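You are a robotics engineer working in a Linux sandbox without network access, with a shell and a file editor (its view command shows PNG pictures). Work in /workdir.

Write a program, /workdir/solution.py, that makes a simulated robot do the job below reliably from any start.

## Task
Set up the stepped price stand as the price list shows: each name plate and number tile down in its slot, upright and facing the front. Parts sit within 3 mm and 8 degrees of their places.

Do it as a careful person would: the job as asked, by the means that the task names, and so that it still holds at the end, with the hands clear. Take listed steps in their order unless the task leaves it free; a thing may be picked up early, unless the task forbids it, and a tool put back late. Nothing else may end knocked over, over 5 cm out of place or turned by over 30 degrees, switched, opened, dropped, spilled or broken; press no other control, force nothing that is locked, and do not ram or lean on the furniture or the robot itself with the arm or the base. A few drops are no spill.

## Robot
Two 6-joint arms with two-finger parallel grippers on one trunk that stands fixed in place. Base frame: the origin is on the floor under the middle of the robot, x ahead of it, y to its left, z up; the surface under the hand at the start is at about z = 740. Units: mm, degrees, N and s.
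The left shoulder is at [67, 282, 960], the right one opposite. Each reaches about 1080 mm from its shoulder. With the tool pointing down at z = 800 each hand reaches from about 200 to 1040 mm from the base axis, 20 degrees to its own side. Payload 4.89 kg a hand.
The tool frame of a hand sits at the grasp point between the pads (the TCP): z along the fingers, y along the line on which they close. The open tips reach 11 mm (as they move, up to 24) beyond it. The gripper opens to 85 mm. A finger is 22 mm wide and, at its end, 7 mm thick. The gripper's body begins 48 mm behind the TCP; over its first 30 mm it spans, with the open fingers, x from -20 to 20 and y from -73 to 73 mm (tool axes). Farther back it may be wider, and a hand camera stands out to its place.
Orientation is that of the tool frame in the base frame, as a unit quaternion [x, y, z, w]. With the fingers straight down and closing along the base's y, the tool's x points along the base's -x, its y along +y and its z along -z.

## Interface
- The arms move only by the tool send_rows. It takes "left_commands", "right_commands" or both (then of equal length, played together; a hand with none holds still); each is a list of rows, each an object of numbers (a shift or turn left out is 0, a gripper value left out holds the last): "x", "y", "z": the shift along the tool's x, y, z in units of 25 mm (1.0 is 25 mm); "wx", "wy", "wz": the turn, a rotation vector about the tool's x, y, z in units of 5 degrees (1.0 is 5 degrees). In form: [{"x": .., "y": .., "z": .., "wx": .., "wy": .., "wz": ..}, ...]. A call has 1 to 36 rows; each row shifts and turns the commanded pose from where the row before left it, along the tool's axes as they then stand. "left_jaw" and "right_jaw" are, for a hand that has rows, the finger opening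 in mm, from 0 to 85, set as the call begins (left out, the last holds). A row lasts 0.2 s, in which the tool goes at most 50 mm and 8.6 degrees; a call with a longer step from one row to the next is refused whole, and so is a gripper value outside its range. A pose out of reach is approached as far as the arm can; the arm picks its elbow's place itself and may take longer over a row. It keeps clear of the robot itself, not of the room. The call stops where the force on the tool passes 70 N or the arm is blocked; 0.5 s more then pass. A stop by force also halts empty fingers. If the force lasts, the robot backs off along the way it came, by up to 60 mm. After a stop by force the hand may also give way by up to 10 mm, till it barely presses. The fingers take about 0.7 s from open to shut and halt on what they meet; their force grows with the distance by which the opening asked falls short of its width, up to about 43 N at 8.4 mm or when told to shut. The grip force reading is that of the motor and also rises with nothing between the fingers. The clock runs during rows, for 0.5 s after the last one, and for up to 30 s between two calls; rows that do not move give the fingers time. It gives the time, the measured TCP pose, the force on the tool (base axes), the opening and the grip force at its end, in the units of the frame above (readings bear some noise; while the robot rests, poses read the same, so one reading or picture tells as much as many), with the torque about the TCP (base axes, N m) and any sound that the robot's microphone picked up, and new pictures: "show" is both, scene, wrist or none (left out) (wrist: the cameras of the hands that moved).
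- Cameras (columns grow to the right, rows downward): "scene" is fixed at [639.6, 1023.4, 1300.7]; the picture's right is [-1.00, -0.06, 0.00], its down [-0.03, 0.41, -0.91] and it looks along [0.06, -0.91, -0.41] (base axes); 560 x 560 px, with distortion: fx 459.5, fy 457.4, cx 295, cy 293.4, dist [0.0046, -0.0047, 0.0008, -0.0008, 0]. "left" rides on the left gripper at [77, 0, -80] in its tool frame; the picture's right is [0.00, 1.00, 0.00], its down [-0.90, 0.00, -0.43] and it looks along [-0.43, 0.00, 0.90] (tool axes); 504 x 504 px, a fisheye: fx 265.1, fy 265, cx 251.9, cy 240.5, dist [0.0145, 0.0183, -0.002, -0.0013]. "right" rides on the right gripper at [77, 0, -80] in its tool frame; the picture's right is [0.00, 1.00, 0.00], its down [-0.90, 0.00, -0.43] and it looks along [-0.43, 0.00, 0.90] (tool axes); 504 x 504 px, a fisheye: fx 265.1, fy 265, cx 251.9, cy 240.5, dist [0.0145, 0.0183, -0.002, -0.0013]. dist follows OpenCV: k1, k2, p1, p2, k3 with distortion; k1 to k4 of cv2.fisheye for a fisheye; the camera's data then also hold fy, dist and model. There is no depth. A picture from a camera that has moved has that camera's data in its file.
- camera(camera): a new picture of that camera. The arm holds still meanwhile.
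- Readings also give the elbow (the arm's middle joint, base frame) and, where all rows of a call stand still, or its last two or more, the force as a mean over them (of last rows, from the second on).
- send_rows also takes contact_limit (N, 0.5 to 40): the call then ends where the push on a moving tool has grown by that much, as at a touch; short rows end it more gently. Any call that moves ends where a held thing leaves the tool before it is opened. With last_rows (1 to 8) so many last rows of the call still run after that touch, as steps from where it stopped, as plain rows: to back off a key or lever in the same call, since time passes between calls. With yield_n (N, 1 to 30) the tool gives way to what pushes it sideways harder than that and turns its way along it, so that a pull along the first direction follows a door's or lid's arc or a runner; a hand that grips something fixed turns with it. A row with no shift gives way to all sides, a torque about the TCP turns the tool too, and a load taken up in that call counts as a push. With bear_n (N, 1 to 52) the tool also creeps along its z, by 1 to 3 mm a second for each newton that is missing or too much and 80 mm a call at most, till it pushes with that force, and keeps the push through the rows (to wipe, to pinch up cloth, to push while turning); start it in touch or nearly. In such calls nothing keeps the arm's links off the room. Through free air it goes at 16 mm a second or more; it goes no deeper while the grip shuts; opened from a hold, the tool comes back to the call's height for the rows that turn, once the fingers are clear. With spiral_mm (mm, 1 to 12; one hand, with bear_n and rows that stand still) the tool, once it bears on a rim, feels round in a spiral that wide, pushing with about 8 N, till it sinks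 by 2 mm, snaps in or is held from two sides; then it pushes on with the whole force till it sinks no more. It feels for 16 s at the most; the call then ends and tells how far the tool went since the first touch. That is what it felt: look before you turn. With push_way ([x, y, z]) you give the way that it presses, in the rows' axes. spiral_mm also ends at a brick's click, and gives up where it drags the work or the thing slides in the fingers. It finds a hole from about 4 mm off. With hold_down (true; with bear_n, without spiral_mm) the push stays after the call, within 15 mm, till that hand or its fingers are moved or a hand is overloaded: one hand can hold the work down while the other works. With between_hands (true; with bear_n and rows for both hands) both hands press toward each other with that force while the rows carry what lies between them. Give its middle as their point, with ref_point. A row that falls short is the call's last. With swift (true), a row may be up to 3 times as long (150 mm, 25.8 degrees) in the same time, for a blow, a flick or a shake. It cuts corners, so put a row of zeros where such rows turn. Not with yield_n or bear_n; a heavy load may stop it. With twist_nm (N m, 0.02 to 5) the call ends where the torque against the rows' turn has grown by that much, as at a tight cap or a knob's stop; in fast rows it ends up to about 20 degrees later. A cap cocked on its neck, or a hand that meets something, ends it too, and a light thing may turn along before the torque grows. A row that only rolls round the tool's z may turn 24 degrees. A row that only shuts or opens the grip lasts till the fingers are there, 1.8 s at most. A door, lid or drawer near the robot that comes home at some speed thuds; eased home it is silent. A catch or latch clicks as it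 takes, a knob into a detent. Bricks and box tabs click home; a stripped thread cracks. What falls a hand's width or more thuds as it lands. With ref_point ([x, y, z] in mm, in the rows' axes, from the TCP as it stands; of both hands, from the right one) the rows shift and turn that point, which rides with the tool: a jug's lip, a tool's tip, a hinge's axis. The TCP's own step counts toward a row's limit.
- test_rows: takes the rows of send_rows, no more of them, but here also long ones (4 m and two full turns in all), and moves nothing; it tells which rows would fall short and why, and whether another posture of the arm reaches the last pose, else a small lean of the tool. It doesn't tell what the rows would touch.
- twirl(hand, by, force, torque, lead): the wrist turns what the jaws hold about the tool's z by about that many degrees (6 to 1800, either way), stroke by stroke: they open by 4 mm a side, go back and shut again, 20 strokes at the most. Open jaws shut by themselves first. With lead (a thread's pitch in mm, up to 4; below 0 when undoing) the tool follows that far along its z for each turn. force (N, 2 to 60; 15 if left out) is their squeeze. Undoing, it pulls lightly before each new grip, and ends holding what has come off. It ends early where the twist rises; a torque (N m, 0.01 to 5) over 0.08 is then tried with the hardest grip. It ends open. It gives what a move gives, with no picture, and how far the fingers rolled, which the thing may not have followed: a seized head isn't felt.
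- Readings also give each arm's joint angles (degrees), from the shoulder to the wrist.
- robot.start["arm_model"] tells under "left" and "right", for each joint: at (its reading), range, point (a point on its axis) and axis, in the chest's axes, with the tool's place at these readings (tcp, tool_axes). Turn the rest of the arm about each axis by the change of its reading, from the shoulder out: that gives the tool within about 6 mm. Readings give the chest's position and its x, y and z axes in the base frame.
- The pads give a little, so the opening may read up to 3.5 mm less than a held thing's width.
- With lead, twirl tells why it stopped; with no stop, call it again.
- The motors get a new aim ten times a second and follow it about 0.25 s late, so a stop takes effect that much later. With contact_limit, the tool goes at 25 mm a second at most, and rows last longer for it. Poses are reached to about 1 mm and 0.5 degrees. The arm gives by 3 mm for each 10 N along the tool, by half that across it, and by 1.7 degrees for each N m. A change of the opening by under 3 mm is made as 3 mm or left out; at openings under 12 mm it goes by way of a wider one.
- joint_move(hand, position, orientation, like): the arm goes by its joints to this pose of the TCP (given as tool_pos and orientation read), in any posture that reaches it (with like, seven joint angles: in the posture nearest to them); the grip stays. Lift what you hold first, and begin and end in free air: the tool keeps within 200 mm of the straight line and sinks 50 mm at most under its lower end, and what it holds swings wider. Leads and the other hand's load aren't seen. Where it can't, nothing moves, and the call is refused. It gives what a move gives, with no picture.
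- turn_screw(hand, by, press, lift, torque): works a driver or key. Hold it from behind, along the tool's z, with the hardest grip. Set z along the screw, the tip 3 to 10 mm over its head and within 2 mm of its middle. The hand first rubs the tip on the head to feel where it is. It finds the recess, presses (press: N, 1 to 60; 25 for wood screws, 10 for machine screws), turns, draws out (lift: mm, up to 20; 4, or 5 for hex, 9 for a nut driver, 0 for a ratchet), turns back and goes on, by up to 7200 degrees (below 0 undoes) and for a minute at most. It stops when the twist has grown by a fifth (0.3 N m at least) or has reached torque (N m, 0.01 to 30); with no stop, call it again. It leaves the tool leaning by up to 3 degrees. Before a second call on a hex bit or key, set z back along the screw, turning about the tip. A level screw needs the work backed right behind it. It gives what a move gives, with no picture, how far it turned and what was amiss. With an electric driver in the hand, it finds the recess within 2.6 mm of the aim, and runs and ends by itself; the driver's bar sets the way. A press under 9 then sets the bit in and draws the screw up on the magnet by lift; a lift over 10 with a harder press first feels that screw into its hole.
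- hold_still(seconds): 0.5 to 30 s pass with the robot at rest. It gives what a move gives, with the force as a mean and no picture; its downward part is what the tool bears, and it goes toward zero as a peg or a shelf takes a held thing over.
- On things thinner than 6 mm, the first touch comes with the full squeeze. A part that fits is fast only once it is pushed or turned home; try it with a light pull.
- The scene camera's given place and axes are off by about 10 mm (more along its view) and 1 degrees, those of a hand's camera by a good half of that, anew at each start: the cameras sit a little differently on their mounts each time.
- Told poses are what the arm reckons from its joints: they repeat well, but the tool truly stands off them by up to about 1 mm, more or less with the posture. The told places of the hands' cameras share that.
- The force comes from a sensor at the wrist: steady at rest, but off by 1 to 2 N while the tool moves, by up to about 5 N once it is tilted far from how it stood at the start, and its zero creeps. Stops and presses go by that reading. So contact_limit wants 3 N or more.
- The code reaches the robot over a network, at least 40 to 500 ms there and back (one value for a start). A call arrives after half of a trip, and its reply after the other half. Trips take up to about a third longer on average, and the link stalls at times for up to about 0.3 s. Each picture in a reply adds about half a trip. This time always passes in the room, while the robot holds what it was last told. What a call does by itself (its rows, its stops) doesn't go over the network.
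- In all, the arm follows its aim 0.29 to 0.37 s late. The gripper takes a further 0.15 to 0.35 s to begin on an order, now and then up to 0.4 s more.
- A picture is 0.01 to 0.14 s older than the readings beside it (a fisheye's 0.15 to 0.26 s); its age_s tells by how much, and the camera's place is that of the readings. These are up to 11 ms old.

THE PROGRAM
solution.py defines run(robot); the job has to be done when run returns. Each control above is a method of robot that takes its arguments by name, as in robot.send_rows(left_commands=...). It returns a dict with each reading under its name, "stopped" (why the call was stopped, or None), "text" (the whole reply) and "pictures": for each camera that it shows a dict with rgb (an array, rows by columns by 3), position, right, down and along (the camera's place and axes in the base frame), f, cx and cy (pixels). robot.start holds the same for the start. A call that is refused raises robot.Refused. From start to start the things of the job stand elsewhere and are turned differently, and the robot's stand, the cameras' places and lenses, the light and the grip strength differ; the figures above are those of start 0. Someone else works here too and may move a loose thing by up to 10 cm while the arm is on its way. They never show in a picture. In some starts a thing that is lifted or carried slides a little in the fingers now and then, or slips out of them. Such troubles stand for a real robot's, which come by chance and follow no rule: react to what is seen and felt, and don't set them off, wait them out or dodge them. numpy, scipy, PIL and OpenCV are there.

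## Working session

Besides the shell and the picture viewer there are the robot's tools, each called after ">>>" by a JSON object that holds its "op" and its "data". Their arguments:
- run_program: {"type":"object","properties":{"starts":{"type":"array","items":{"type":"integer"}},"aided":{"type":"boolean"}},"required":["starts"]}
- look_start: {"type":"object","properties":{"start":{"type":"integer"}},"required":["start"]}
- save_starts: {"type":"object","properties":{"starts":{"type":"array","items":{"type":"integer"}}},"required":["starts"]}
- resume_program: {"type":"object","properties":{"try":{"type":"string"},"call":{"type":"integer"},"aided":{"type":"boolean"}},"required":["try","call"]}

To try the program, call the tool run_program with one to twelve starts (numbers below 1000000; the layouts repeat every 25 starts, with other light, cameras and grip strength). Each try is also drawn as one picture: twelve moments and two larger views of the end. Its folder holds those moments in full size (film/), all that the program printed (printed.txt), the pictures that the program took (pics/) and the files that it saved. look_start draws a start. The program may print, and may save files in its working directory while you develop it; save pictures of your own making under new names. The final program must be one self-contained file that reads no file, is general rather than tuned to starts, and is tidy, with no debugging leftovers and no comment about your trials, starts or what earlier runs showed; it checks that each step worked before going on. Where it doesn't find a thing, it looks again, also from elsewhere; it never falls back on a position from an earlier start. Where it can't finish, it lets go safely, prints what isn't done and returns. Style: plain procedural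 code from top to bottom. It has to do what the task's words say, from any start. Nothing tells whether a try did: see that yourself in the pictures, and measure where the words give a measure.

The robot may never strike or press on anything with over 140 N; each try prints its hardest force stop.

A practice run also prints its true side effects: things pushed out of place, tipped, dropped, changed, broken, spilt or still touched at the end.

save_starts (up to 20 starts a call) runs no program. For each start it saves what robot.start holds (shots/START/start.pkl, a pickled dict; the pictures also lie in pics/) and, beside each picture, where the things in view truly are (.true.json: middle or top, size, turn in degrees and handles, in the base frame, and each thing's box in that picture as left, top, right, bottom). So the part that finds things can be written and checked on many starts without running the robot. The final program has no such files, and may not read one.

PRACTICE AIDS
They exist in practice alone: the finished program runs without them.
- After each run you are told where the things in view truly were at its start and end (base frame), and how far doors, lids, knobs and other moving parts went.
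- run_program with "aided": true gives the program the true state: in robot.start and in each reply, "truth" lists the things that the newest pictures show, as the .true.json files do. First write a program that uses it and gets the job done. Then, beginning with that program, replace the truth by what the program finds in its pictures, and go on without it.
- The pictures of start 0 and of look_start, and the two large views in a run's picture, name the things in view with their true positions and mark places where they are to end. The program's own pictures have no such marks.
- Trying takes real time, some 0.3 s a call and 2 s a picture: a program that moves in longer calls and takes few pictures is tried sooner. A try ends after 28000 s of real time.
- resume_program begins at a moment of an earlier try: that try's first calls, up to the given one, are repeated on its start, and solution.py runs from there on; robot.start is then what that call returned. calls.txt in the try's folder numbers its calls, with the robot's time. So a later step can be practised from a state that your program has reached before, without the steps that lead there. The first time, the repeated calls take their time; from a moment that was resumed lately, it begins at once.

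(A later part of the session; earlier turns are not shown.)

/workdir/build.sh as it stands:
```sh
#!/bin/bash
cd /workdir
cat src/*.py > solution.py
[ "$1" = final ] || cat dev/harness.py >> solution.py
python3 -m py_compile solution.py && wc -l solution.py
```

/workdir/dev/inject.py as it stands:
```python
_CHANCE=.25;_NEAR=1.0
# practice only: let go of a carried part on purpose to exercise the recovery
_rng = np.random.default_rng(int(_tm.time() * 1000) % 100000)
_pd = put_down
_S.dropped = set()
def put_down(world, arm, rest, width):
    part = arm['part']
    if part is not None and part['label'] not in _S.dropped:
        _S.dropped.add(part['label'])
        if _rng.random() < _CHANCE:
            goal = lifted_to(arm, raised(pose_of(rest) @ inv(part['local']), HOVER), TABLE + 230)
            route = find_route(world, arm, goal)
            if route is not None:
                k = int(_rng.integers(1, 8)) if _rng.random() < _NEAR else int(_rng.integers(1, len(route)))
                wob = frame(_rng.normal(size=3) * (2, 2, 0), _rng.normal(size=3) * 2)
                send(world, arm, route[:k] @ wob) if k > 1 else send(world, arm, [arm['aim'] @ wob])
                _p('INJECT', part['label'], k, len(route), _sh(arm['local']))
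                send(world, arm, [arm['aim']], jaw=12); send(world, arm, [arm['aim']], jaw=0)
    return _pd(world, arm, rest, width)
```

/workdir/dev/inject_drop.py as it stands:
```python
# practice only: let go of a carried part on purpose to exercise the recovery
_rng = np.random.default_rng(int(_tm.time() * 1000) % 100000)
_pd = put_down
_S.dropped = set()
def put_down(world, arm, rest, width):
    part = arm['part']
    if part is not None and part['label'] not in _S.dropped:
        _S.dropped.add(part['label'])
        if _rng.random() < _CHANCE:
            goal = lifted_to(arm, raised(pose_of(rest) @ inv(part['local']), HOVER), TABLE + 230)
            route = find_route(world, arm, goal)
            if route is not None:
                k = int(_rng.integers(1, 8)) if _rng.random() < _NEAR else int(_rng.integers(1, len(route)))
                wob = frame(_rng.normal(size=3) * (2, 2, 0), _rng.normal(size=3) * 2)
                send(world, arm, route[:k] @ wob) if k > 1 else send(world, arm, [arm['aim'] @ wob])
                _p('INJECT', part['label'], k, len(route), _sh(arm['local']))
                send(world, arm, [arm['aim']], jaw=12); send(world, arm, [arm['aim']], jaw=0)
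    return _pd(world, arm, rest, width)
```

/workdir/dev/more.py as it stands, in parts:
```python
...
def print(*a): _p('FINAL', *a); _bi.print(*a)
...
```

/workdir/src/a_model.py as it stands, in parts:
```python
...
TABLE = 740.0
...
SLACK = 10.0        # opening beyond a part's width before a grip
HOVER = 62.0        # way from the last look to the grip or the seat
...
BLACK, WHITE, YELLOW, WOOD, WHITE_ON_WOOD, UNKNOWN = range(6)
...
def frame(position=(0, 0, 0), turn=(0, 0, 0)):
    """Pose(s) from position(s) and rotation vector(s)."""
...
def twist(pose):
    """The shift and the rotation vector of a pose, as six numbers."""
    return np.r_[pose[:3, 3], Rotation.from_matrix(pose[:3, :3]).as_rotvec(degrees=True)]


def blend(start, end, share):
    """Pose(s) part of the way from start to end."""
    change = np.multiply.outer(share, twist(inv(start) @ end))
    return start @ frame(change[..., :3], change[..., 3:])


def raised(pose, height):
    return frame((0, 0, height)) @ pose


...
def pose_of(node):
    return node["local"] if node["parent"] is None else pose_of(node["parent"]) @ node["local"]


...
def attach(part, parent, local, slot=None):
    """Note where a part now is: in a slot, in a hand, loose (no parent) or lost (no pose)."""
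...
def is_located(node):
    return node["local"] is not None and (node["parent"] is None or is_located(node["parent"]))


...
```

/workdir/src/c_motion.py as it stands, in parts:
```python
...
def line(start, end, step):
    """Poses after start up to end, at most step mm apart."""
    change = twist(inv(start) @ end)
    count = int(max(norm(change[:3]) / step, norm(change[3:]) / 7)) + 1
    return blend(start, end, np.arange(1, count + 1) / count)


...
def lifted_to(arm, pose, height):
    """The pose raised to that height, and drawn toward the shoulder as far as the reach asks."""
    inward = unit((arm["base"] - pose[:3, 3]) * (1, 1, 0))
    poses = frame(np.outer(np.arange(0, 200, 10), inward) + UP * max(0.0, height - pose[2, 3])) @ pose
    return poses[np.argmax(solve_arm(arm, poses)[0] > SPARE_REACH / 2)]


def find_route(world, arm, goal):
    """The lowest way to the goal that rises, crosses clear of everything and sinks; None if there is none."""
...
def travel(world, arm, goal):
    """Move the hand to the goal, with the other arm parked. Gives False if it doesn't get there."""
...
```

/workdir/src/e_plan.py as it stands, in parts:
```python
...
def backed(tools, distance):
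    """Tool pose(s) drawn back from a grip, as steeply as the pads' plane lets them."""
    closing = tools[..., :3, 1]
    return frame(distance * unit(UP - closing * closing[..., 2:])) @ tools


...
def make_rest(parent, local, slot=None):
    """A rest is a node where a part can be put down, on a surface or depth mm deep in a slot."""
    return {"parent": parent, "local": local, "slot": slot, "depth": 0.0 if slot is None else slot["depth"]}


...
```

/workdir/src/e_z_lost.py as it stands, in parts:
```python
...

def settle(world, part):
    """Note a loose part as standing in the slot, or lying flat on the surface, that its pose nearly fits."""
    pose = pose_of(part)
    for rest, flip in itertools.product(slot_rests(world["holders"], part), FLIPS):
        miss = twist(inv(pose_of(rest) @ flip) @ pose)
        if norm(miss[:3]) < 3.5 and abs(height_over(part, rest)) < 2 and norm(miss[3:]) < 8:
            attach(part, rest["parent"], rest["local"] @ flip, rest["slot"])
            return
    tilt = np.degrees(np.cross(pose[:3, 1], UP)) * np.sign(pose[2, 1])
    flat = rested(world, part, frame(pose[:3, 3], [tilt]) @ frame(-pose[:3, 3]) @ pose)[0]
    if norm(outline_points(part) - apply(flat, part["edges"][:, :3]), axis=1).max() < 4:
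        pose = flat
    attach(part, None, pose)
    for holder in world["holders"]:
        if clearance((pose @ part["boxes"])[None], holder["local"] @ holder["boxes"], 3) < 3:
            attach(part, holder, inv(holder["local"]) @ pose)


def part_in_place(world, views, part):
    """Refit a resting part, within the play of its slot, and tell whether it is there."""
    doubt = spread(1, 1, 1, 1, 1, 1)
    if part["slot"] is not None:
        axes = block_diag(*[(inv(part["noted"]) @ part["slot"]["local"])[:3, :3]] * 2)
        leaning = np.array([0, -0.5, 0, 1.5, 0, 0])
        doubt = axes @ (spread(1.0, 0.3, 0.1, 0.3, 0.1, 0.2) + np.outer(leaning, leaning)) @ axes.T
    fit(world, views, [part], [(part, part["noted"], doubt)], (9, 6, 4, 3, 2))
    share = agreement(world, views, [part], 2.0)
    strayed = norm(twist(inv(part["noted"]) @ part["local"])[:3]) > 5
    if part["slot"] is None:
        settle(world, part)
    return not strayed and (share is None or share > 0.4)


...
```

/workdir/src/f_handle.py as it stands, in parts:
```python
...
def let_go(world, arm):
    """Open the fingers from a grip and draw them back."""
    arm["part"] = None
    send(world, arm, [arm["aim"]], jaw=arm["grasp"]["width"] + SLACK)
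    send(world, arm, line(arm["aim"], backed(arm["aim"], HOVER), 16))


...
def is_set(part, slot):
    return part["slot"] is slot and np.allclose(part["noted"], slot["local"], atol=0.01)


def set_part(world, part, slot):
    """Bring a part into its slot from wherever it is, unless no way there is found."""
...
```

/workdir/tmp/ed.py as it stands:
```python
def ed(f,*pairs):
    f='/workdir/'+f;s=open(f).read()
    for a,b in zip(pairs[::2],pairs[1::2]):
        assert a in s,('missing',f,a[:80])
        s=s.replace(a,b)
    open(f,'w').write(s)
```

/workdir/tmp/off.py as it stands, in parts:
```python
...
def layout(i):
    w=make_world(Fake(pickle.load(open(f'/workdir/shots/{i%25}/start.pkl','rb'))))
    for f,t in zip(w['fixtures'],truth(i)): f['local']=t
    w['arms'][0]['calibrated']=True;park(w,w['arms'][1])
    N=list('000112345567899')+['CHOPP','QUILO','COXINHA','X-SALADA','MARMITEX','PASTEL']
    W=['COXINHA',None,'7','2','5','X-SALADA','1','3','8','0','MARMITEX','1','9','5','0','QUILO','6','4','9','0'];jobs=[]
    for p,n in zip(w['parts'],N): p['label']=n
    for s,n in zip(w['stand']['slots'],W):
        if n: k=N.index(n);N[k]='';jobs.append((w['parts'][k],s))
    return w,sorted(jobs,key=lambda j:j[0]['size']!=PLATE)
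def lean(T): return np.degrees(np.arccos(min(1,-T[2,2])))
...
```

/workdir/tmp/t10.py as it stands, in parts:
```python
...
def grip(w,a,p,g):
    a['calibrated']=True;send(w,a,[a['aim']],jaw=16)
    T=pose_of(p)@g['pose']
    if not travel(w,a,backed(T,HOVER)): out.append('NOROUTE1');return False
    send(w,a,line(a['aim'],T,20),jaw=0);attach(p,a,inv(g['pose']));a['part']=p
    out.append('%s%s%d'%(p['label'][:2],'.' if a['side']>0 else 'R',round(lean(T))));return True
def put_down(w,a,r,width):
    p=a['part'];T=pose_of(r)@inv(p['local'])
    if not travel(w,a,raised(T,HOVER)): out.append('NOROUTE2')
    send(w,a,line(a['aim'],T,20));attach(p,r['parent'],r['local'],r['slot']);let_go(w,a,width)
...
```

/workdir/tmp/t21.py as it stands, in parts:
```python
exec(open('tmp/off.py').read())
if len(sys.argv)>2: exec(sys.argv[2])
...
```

```bash
cd /workdir && python3 - <<'E'
exec(open('/workdir/tmp/ed.py').read())
ed('src/e_z_lost.py','share > 0.4)','share > 0.5)','''        settle(world, part)
    return is_located(part)''','''        settle(world, part)
        part_in_place(world, views, part)
    return is_located(part)''')
E
cat > tmp/drop.py <<'E'
# offline: drop parts in my own mujoco model of the table, then see whether the planner finds a way back
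exec(open('tmp/off.py').read())
import mujoco
def q4(P): return ' '.join(map(str,Rotation.from_matrix(P[:3,:3]).as_quat()[[3,0,1,2]]))
def geom(P,h): return f'<geom type="box" pos="{" ".join(map(str,P[:3,3]/1e3))}" quat="{q4(P)}" size="{" ".join(str(x/1e3) for x in h)}"/>'
def carve(H):
    g=[]
    for b,c in zip(H['boxes'],H['colours']):
        h=norm(b[:3,:3],axis=0);lo,hi=b[:3,3]-h,b[:3,3]+h
        S=[s for s in H['slots'] if lo[1]<s['local'][1,3]<hi[1]] if c!=WHITE else []
        def add(l,u): g.append(geom(H['local']@frame(np.add(l,u)/2),np.subtract(u,l)/2))
        if not S: add(lo,hi);continue
        z=hi[2]-S[0]['depth'];add(lo,(*hi[:2],z));y=lo[1];play=2 if c==WOOD else .7
        for yy in sorted({s['local'][1,3] for s in S}):
            add((lo[0],y,z),(hi[0],yy-3.65,hi[2]));y=yy+3.65;x=lo[0]
            for s in S:
                if s['local'][1,3]==yy: add((x,yy-3.65,z),(s['local'][0,3]-s['size'][0]-play,y,hi[2]));x=s['local'][0,3]+s['size'][0]+play
            add((x,yy-3.65,z),(hi[0],y,hi[2]))
        add((lo[0],y,z),hi)
    return g
def scene(w,extra=''):
    g=['<geom type="plane" pos="0 0 0.74" size="3 3 1"/>']+sum([carve(H) for H in w['holders']],[])
    b=w['list']['boxes'][0];h=norm(b[:3,:3],axis=0);g.append(geom(w['list']['local']@(b/[*h,1]),h))
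    for p in w['parts']:
        P=pose_of(p);g.append(f'<body pos="{" ".join(map(str,P[:3,3]/1e3))}" quat="{q4(P)}"><freejoint/>{geom(np.eye(4),p["size"])}</body>')
    m=mujoco.MjModel.from_xml_string('<mujoco><option timestep="0.001" cone="elliptic"/><default><geom friction="0.6" solref="0.005 0.8"/></default><worldbody>'+''.join(g)+extra+'</worldbody></mujoco>')
    return m,mujoco.MjData(m)
def readback(w,d):
    moved=[]
    for i,p in enumerate(w['parts']):
        q=d.qpos[7*i:7*i+7];P=frame(q[:3]*1e3,Rotation.from_quat(q[[4,5,6,3]]).as_rotvec(degrees=True))
        if norm(P[:3,3]-pose_of(p)[:3,3])>4: moved.append((p,P));attach(p,None,None)
    for p,P in moved: attach(p,None,P);settle(w,p)
    return [p for p,_ in moved]
def fall(w,p,v,rng):
    m,d=scene(w);i=[q is p for q in w['parts']].index(True)
    d.qvel[6*i:6*i+6]=np.r_[v/1e3+rng.normal(size=3)*.012,rng.normal(size=3)*.8]
    mujoco.mj_step(m,d,1300);return readback(w,d)
out=[]
def grip(w,a,p,g):
    a['calibrated']=True;a['grasp']=g;a['jaw']=g['width']+SLACK
    T=pose_of(p)@g['pose']
    if not travel(w,a,backed(T,HOVER)): out.append('NOROUTE1');return False
    send(w,a,line(a['aim'],T,20),jaw=g['width']);a.update(part=p,origin=make_rest(p['parent'],p['noted'],p['slot']));attach(p,a,inv(g['pose']))
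    out.append('%s%s%d/%d'%(p['label'][:2],'.' if a['side']>0 else 'R',round(lean(T)),g['width']));return True
def put_down(w,a,r):
    p=a['part']
    if p is None: return False
    T=pose_of(r)@inv(p['local'])
    if p is w.get('victim'):
        w['victim']=None;R=np.concatenate([[a['aim']],find_route(w,a,lifted_to(a,raised(T,HOVER),TABLE+230))])
        k=rng.integers(1,len(R)) if rng.random()>NEAR else rng.integers(1,7)
        attach(p,None,blend(R[k-1],R[k],rng.random())@p['local']);a['part']=None;a['aim']=R[k]
        mv=fall(w,p,(R[k]-R[k-1])[:3,3]*5,rng);P=pose_of(p)
        out.append('[DROP %s on %s%s z%d tilt%d +%d]'%(p['label'],p['parent'] and p['parent']['name'],' slot'*(p['slot'] is not None),P[2,3],np.degrees(np.arccos(min(1,abs(P[2,1])))),len(mv)-1));return False
    if not travel(w,a,raised(T,HOVER)): out.append('NOROUTE2')
    send(w,a,line(a['aim'],T,20));attach(p,r['parent'],r['local'],r['slot']);let_go(w,a);return True
def send(w,a,poses,jaw=None,**k):
    a['aim']=a['local']=poses[-1]
    if jaw is not None: a['jaw']=jaw
    return {'stopped':None}
def inspect(*a): pass
def find_again(w,r): out.append(str(twist(inv(r['home'])@r['local'])[:2].round()))
NEAR=float(sys.argv[2])
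if len(sys.argv)>3: exec(open(sys.argv[3]).read())
for i in eval(sys.argv[1]):
    rng=np.random.default_rng(i);w,jobs=layout(i);t=time.time();n=rng.integers(19) if i<1000 else rng.integers(4)
    for p,s in jobs[:n]: attach(p,s['parent'],s['local'],s)
    w['victim']=jobs[n][0];out.clear();set_part(w,*jobs[n])
    if not is_set(*jobs[n]) or any(p['slot'] is None for p in w['parts']):
        out.append('LATER')
        for _ in range(2):
            for p,s in jobs: set_part(w,p,s)
        if not all(is_set(*j) for j in jobs): out.append('FAIL '+str([(p['label'],twist(p['local']).round()) for p,s in jobs if not is_set(p,s)][:2]));pickle.dump(({k:v for k,v in w.items() if k not in('robot','grasps')},jobs),open(f'tmp/fail{i}.pkl','wb'))
    print(i,' '.join(x for x in out[:60] if not x.endswith('0/6')),round(time.time()-t),flush=True)
E
time (python3 tmp/drop.py "range(0,50)" 0.6 > tmp/o1.txt 2>&1 & python3 tmp/drop.py "range(1000,1025)" 0.6 > tmp/o2.txt 2>&1; wait); cut -c1-230 tmp/o1.txt tmp/o2.txt
```

```text
Still running in the background as job /tmp/bash_jobs.1000/a1b3e362055a (pid 3805).
```

```bash
cd /workdir && sleep 400; cut -c1-200 tmp/o1.txt tmp/o2.txt | sed 's/array//g; s/  */ /g'
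```

```text
0 [DROP 4 on tile rack z761 tilt0 +0] 4.45/30 3
1 [DROP 3 on stand z764 tilt60 +0] 3.14/30 1
2 [DROP 6 on tile rack z761 tilt0 +0] 6R0/52 6R45/30 21
3 [DROP 6 on tile rack z761 tilt0 +0] 6R0/52 6R45/30 42
4 [DROP 5 on tile rack z784 tilt87 +0] 5.2/6 1
5 [DROP 9 on stand z837 tilt5 +0] 9.39/30 3
6 [DROP 3 on tile rack z761 tilt0 +0] 3.0/30 3.45/30 8
7 9.15/6 [DROP 9 on stand z751 tilt38 +0] 9.24/52 9.45/30 9.15/6 23
8 [DROP 5 on tile rack z773 tilt89 +0] 5.1/6 5.45/6 21
9 [DROP 3 on tile rack z761 tilt0 +0] 3.0/30 3.45/30 18
10 [DROP 0 on stand z772 tilt89 +0] 0.5/6 0.45/6 19
11 [ 20. -60.] [DROP MARMITEX on plate rack z761 tilt0 +0] [ 20. -100.] MA.45/52 MA.15/6 MA.45/6 21
12 [DROP 1 on tile rack z754 tilt24 +0] 1.24/30 1.45/30 24
13 [DROP 9 on stand z869 tilt5 +0] 9.39/30 3
14 [ -0. -20.] [DROP MARMITEX on plate rack z783 tilt89 +0] MA.15/6 4
15 [DROP 9 on stand z782 tilt64 +0] LATER FAIL [('9', ([172., 58., 43., -25., -8., 36.]))] 3
16 [DROP 0 on tile rack z761 tilt0 +0] 0.45/30 3
17 0.15/6 [DROP 0 on tile rack z761 tilt0 +0] 0.15/30 0R45/30 0.15/6 18
18 [DROP 4 on tile rack z761 tilt0 +0] 4.0/30 4.45/30 13
19 [DROP 1 on tile rack z776 tilt37 +0] 1.7/30 1.15/6 2
20 [DROP 4 on tile rack z761 tilt0 +0] 4R45/30 4
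21 [DROP 2 on stand z785 tilt32 +0] 2.25/52 2.45/30 9
22 [DROP 0 on tile rack z775 tilt89 +0] 0.23/6 2
23 [DROP COXINHA on stand z772 tilt30 +0] CO.15/52 CO.45/6 3
24 [DROP 1 on tile rack z775 tilt89 +0] 1.4/6 1
25 [DROP 8 on tile rack z783 tilt89 +0] 2
26 [DROP 4 on tile rack z761 tilt0 +0] 4.0/52 4.45/30 12
27 [DROP COXINHA on plate rack z784 tilt88 +0] CO.15/6 2
28 [DROP 9 on stand z837 tilt0 +0] 9.15/52 9.45/30 19
29 [DROP 9 on tile rack slot z772 tilt90 +0] 1
30 [ 20. -40.] [DROP MARMITEX on plate rack z761 tilt0 +0] [ 20. -80.] MA.45/52 MA.15/6 MA.45/6 17
31 0.15/6 [DROP 0 on tile rack z761 tilt0 +0] 0R0/30 NOROUTE2 0.45/30 8
32 4.15/6 [DROP 4 on tile rack z761 tilt0 +0] 4.0/30 4.45/30 4.15/6 20
33 [DROP 4 on tile rack z761 tilt0 +0] 4.45/30 4
34 X-.15/6 [DROP X-SALADA on plate rack slot z772 tilt90 +0] X-.15/6 1
35 [DROP X-SALADA on plate rack z761 tilt0 +0] [ 0. -20.] X-.0/52 X-.45/52 X-.45/6 24
36 [DROP 1 on tile rack slot z772 tilt90 +0] 2
37 [DROP QUILO on plate rack z761 tilt0 +0] QU.0/52 QU.45/52 QU.45/6 13
38 [DROP 7 on tile rack z775 tilt89 +0] 7.22/6 2
39 [DROP 0 on tile rack z772 tilt89 +0] 0.45/52 0.45/30 21
40 [DROP 0 on stand z819 tilt41 +0] 0.3/30 3
41 [DROP 9 on stand z782 tilt59 +0] LATER 9.15/6 0.15/6 FAIL [('9', ([ 97., -65., 42., 26., -87., -21.]))] 120
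42 [DROP X-SALADA on plate rack z778 tilt89 +0] X-.6/6 1
43 [DROP 8 on tile rack z761 tilt0 +0] 8.0/30 8.45/30 16
44 [DROP 9 on tile rack slot z772 tilt90 +0] 1
45 [DROP 9 on tile rack z761 tilt0 +0] 9.45/30 3
46 [DROP 8 on tile rack z761 tilt0 +0] 8.0/30 8.45/30 14
47 [DROP X-SALADA on stand z805 tilt3 +0] X-.44/52 X-.45/6 10
48 [DROP MARMITEX on plate rack z761 tilt0 +0] MA.45/52 MA.45/6 5
49 [DROP COXINHA on plate rack z761 tilt0 +0] CO.0/52 CO.45/52 CO.45/6 5
1000 CO.15/6 [DROP COXINHA on plate rack z780 tilt52 +0] LATER X-.15/6 MA.45/6 [-20. -40.] CO.47/6 20
1001 [DROP QUILO on plate rack z778 tilt89 +0] QU.6/6 1
1002 [ 40. -60.] [DROP MARMITEX on plate rack z784 tilt87 +0] 5
1003 [DROP X-SALADA on plate rack z761 tilt0 +0] X-.15/52 X-.45/52 X-.45/6 13
1004 [DROP MARMITEX on plate rack z783 tilt89 +0] 1
1005 [DROP X-SALADA on plate rack z761 tilt0 +0] X-.0/52 X-.45/52 X-.45/6 8
1006 [DROP MARMITEX on plate rack z783 tilt89 +0] 1
```

```bash
cd /workdir && tail -3 tmp/o2.txt | cut -c1-400; (echo "_CHANCE=.2;_NEAR=.75"; cat dev/inject_drop.py) > dev/inject.py; sed -i 's/def put_down(world, arm, rest, width):/def put_down(world, arm, rest):/; s/_pd(world, arm, rest, width)/_pd(world, arm, rest)/; s/if _rng.random() < _CHANCE:/if _rng.random() < _CHANCE * (2 if part["size"] == PLATE else 0.7):/' dev/inject.py dev/inject_drop.py; ./build.sh; python3 -m pyflakes solution.py 2>&1 | head
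```

```text
1004 [DROP MARMITEX on plate rack z783 tilt89 +0] 1
1005 [DROP X-SALADA on plate rack z761 tilt0 +0] X-.0/52 X-.45/52 X-.45/6 8
1006 [DROP MARMITEX on plate rack z783 tilt89 +0] 1
1664 solution.py
python3.13: No module named pyflakes
```

>>> {"op": "run_program", "data": {"starts": [1,0,6,7], "aided": true}}

```text
start 1: the program ran to its end; ended at 3048 s after 1005 calls; force stops 0; side effects: none; picture: runs/014_start1/film.png
truly, at the start (base frame, mm): stepped price stand middle [572.0, 506.0, 809.0], turned -82.0 degrees; kilo name plate middle [402.0, 758.0, 772.0], turned -87.0 degrees; number six tile middle [590.0, 293.0, 772.0], turned -87.0 degrees; number four tile middle [505.0, 183.0, 772.0], turned -87.0 degrees; number nine tile middle [598.0, 134.0, 772.0], turned -87.0 degrees; number zero tile middle [411.0, 285.0, 772.0], turned -87.0 degrees; takeaway name plate middle [574.0, 903.0, 772.0], turned -87.0 degrees; number one tile middle [418.0, 126.0, 772.0], turned -87.0 degrees; number nine tile middle [600.0, 81.0, 772.0], turned -87.0 degrees; number five tile middle [508.0, 130.0, 772.0], turned -87.0 degrees; number zero tile middle [413.0, 232.0, 772.0], turned -87.0 degrees; burger name plate middle [492.0, 764.0, 772.0], turned -87.0 degrees; number one tile middle [420.0, 73.0, 772.0], turned -87.0 degrees; number three tile middle [503.0, 236.0, 772.0], turned -87.0 degrees; number eight tile middle [595.0, 187.0, 772.0], turned -87.0 degrees; number zero tile middle [415.0, 179.0, 772.0], turned -87.0 degrees
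truly, at the end (base frame, mm): stepped price stand middle [572.0, 506.0, 809.0], turned -82.0 degrees; kilo name plate middle [618.0, 599.0, 874.0], turned -82.0 degrees; number six tile middle [630.0, 509.0, 874.0], turned -82.0 degrees; number four tile middle [635.0, 473.0, 874.0], turned -82.0 degrees; number nine tile middle [642.0, 426.0, 874.0], turned -82.0 degrees; number zero tile middle [571.0, -11.0, 743.0], turned 78.0 degrees; takeaway name plate middle [573.0, 592.0, 842.0], turned -82.0 degrees; number one tile middle [541.0, 496.0, 810.0], turned -82.0 degrees; number nine tile middle [591.0, 467.0, 842.0], turned -82.0 degrees; number five tile middle [513.0, 371.0, 778.0], turned -82.0 degrees; number zero tile middle [602.0, 384.0, 842.0], turned -82.0 degrees; burger name plate middle [528.0, 586.0, 810.0], turned -82.0 degrees; number one tile middle [558.0, 378.0, 810.0], turned -82.0 degrees; number three tile middle [546.0, 460.0, 810.0], turned -82.0 degrees; number eight tile middle [553.0, 413.0, 810.0], turned -82.0 degrees; number zero tile middle [647.0, 390.0, 874.0], turned -82.0 degrees
Not done: the tile for slot 5 of the stand, from its front left; the tile for slot 10 of the stand, from its front left; the tile for slot 12 of the stand, from its front left; the tile for slot 15 of the stand, from its front left

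start 0: the program ran to its end; ended at 2914 s after 921 calls; force stops 0; side effects: none; picture: runs/014_start0/film.png
truly, at the start (base frame, mm): stepped price stand middle [739.0, 109.0, 809.0], turned -136.0 degrees; kilo name plate middle [842.0, 347.0, 772.0], turned -133.0 degrees; number six tile middle [657.0, -108.0, 772.0], turned -131.0 degrees; number four tile middle [520.0, -128.0, 772.0], turned -131.0 degrees; number nine tile middle [553.0, -227.0, 772.0], turned -131.0 degrees; number zero tile middle [522.0, 11.0, 772.0], turned -131.0 degrees; takeaway name plate middle [1065.0, 324.0, 772.0], turned -133.0 degrees; number one tile middle [417.0, -109.0, 772.0], turned -131.0 degrees; number nine tile middle [518.0, -267.0, 772.0], turned -131.0 degrees; number five tile middle [485.0, -168.0, 772.0], turned -131.0 degrees; number zero tile middle [487.0, -29.0, 772.0], turned -131.0 degrees; burger name plate middle [908.0, 286.0, 772.0], turned -133.0 degrees; number one tile middle [382.0, -148.0, 772.0], turned -131.0 degrees; number three tile middle [555.0, -88.0, 772.0], turned -131.0 degrees; number eight tile middle [587.0, -188.0, 772.0], turned -131.0 degrees; number zero tile middle [452.0, -69.0, 772.0], turned -131.0 degrees
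truly, at the end (base frame, mm): stepped price stand middle [739.0, 109.0, 809.0], turned -136.0 degrees; kilo name plate middle [840.0, 126.0, 874.0], turned -136.0 degrees; number six tile middle [662.0, -103.0, 770.0], turned -131.0 degrees; number four tile middle [520.0, -129.0, 772.0], turned -131.0 degrees; number nine tile middle [553.0, -228.0, 772.0], turned -131.0 degrees; number zero tile middle [842.0, 347.0, 772.0], turned -132.0 degrees; takeaway name plate middle [809.0, 158.0, 842.0], turned -136.0 degrees; number one tile middle [712.0, 129.0, 810.0], turned -136.0 degrees; number nine tile middle [718.0, 71.0, 842.0], turned -137.0 degrees; number five tile middle [683.0, 38.0, 842.0], turned -136.0 degrees; number zero tile middle [626.0, 45.0, 810.0], turned -136.0 degrees; burger name plate middle [778.0, 191.0, 810.0], turned -136.0 degrees; number one tile middle [744.0, 96.0, 842.0], turned -136.0 degrees; number three tile middle [686.0, 103.0, 810.0], turned -136.0 degrees; number eight tile middle [451.0, -209.0, 761.0], turned -41.0 degrees; number zero tile middle [453.0, -69.0, 772.0], turned -131.0 degrees
EXC            ~~~^^^
  File "solution.py", line 1567, in _sh
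    if 'depth' in x and 'local' in x: return 'rest(%s %s)' % (x['parent']['name'], twist(x['local']).round())
                                                              ~~~~~~~~~~~^^^^^^^^
TypeError: 'NoneType' object is not subscriptable

start 6: the program ran to its end; ended at 2005 s after 721 calls; force stops 0; side effects: none; picture: runs/014_start6/film.png
truly, at the start (base frame, mm): stepped price stand middle [453.0, 567.0, 809.0], turned -90.0 degrees; kilo name plate middle [349.0, 806.0, 772.0], turned -90.0 degrees; number six tile middle [547.0, 322.0, 772.0], turned -92.0 degrees; number four tile middle [454.0, 220.0, 772.0], turned -92.0 degrees; number nine tile middle [542.0, 164.0, 772.0], turned -92.0 degrees; number zero tile middle [367.0, 329.0, 772.0], turned -92.0 degrees; takeaway name plate middle [529.0, 940.0, 772.0], turned -90.0 degrees; number one tile middle [362.0, 170.0, 772.0], turned -92.0 degrees; number nine tile middle [540.0, 111.0, 772.0], turned -92.0 degrees; number five tile middle [452.0, 167.0, 772.0], turned -92.0 degrees; number zero tile middle [366.0, 276.0, 772.0], turned -92.0 degrees; burger name plate middle [439.0, 806.0, 772.0], turned -90.0 degrees; number one tile middle [360.0, 117.0, 772.0], turned -92.0 degrees; number three tile middle [456.0, 273.0, 772.0], turned -92.0 degrees; number eight tile middle [544.0, 217.0, 772.0], turned -92.0 degrees; number zero tile middle [364.0, 223.0, 772.0], turned -92.0 degrees
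truly, at the end (base frame, mm): stepped price stand middle [453.0, 567.0, 809.0], turned -90.0 degrees; kilo name plate middle [510.0, 651.0, 874.0], turned -90.0 degrees; number six tile middle [511.0, 562.0, 874.0], turned -90.0 degrees; number four tile middle [450.0, 167.0, 761.0], turned -92.0 degrees; number nine tile middle [466.0, 526.0, 842.0], turned -90.0 degrees; number zero tile middle [466.0, 442.0, 842.0], turned -90.0 degrees; takeaway name plate middle [465.0, 651.0, 842.0], turned -90.0 degrees; number one tile middle [466.0, 561.0, 842.0], turned -90.0 degrees; number nine tile middle [512.0, 478.0, 874.0], turned -90.0 degrees; number five tile middle [466.0, 478.0, 842.0], turned -90.0 degrees; number zero tile middle [421.0, 441.0, 810.0], turned -90.0 degrees; burger name plate middle [420.0, 651.0, 810.0], turned -90.0 degrees; number one tile middle [420.0, 561.0, 810.0], turned -90.0 degrees; number three tile middle [421.0, 525.0, 810.0], turned -90.0 degrees; number eight tile middle [421.0, 478.0, 810.0], turned -90.0 degrees; number zero tile middle [511.0, 441.0, 874.0], turned -90.0 degrees
Not done: the tile for slot 5 of the stand, from its front left; the tile for slot 18 of the stand, from its front left

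start 7: the program ran to its end; ended at 1141 s after 385 calls; force stops 0; side effects: none; picture: runs/014_start7/film.png
truly, at the start (base frame, mm): stepped price stand middle [811.0, 12.0, 809.0], turned -30.0 degrees; kilo name plate middle [851.0, 275.0, 772.0], turned -130.0 degrees; number six tile middle [655.0, -184.0, 772.0], turned -137.0 degrees; number four tile middle [516.0, -190.0, 772.0], turned -137.0 degrees; number nine tile middle [538.0, -292.0, 772.0], turned -137.0 degrees; number zero tile middle [532.0, -52.0, 772.0], turned -137.0 degrees; takeaway name plate middle [1075.0, 262.0, 772.0], turned -130.0 degrees; number one tile middle [416.0, -160.0, 772.0], turned -137.0 degrees; number nine tile middle [499.0, -328.0, 772.0], turned -137.0 degrees; number five tile middle [477.0, -226.0, 772.0], turned -137.0 degrees; number zero tile middle [493.0, -88.0, 772.0], turned -137.0 degrees; burger name plate middle [920.0, 217.0, 772.0], turned -130.0 degrees; number one tile middle [377.0, -196.0, 772.0], turned -137.0 degrees; number three tile middle [555.0, -154.0, 772.0], turned -137.0 degrees; number eight tile middle [577.0, -256.0, 772.0], turned -137.0 degrees; number zero tile middle [455.0, -124.0, 772.0], turned -137.0 degrees
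truly, at the end (base frame, mm): stepped price stand middle [811.0, 12.0, 809.0], turned -30.0 degrees; kilo name plate middle [767.0, 105.0, 874.0], turned -30.0 degrees; number six tile middle [655.0, -184.0, 772.0], turned -137.0 degrees; number four tile middle [516.0, -190.0, 772.0], turned -137.0 degrees; number nine tile middle [538.0, -292.0, 772.0], turned -137.0 degrees; number zero tile middle [903.0, -78.0, 810.0], turned -30.0 degrees; takeaway name plate middle [743.0, 67.0, 842.0], turned -30.0 degrees; number one tile middle [799.0, -18.0, 810.0], turned -30.0 degrees; number nine tile middle [532.0, -51.0, 761.0], turned 43.0 degrees; number five tile middle [880.0, -117.0, 778.0], turned -30.0 degrees; number zero tile middle [494.0, -88.0, 772.0], turned -137.0 degrees; burger name plate middle [721.0, 28.0, 810.0], turned -30.0 degrees; number three tile middle [830.0, -35.0, 810.0], turned -30.0 degrees; number eight tile middle [872.0, -59.0, 810.0], turned -30.0 degrees; number zero tile middle [455.0, -124.0, 772.0], turned -137.0 degrees; croquette name plate middle [699.0, -12.0, 778.0], turned -30.0 degrees
EXC            ~~~^^^
  File "solution.py", line 1567, in _sh
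    if 'depth' in x and 'local' in x: return 'rest(%s %s)' % (x['parent']['name'], twist(x['local']).round())
                                                              ~~~~~~~~~~~^^^^^^^^
TypeError: 'NoneType' object is not subscriptable
```

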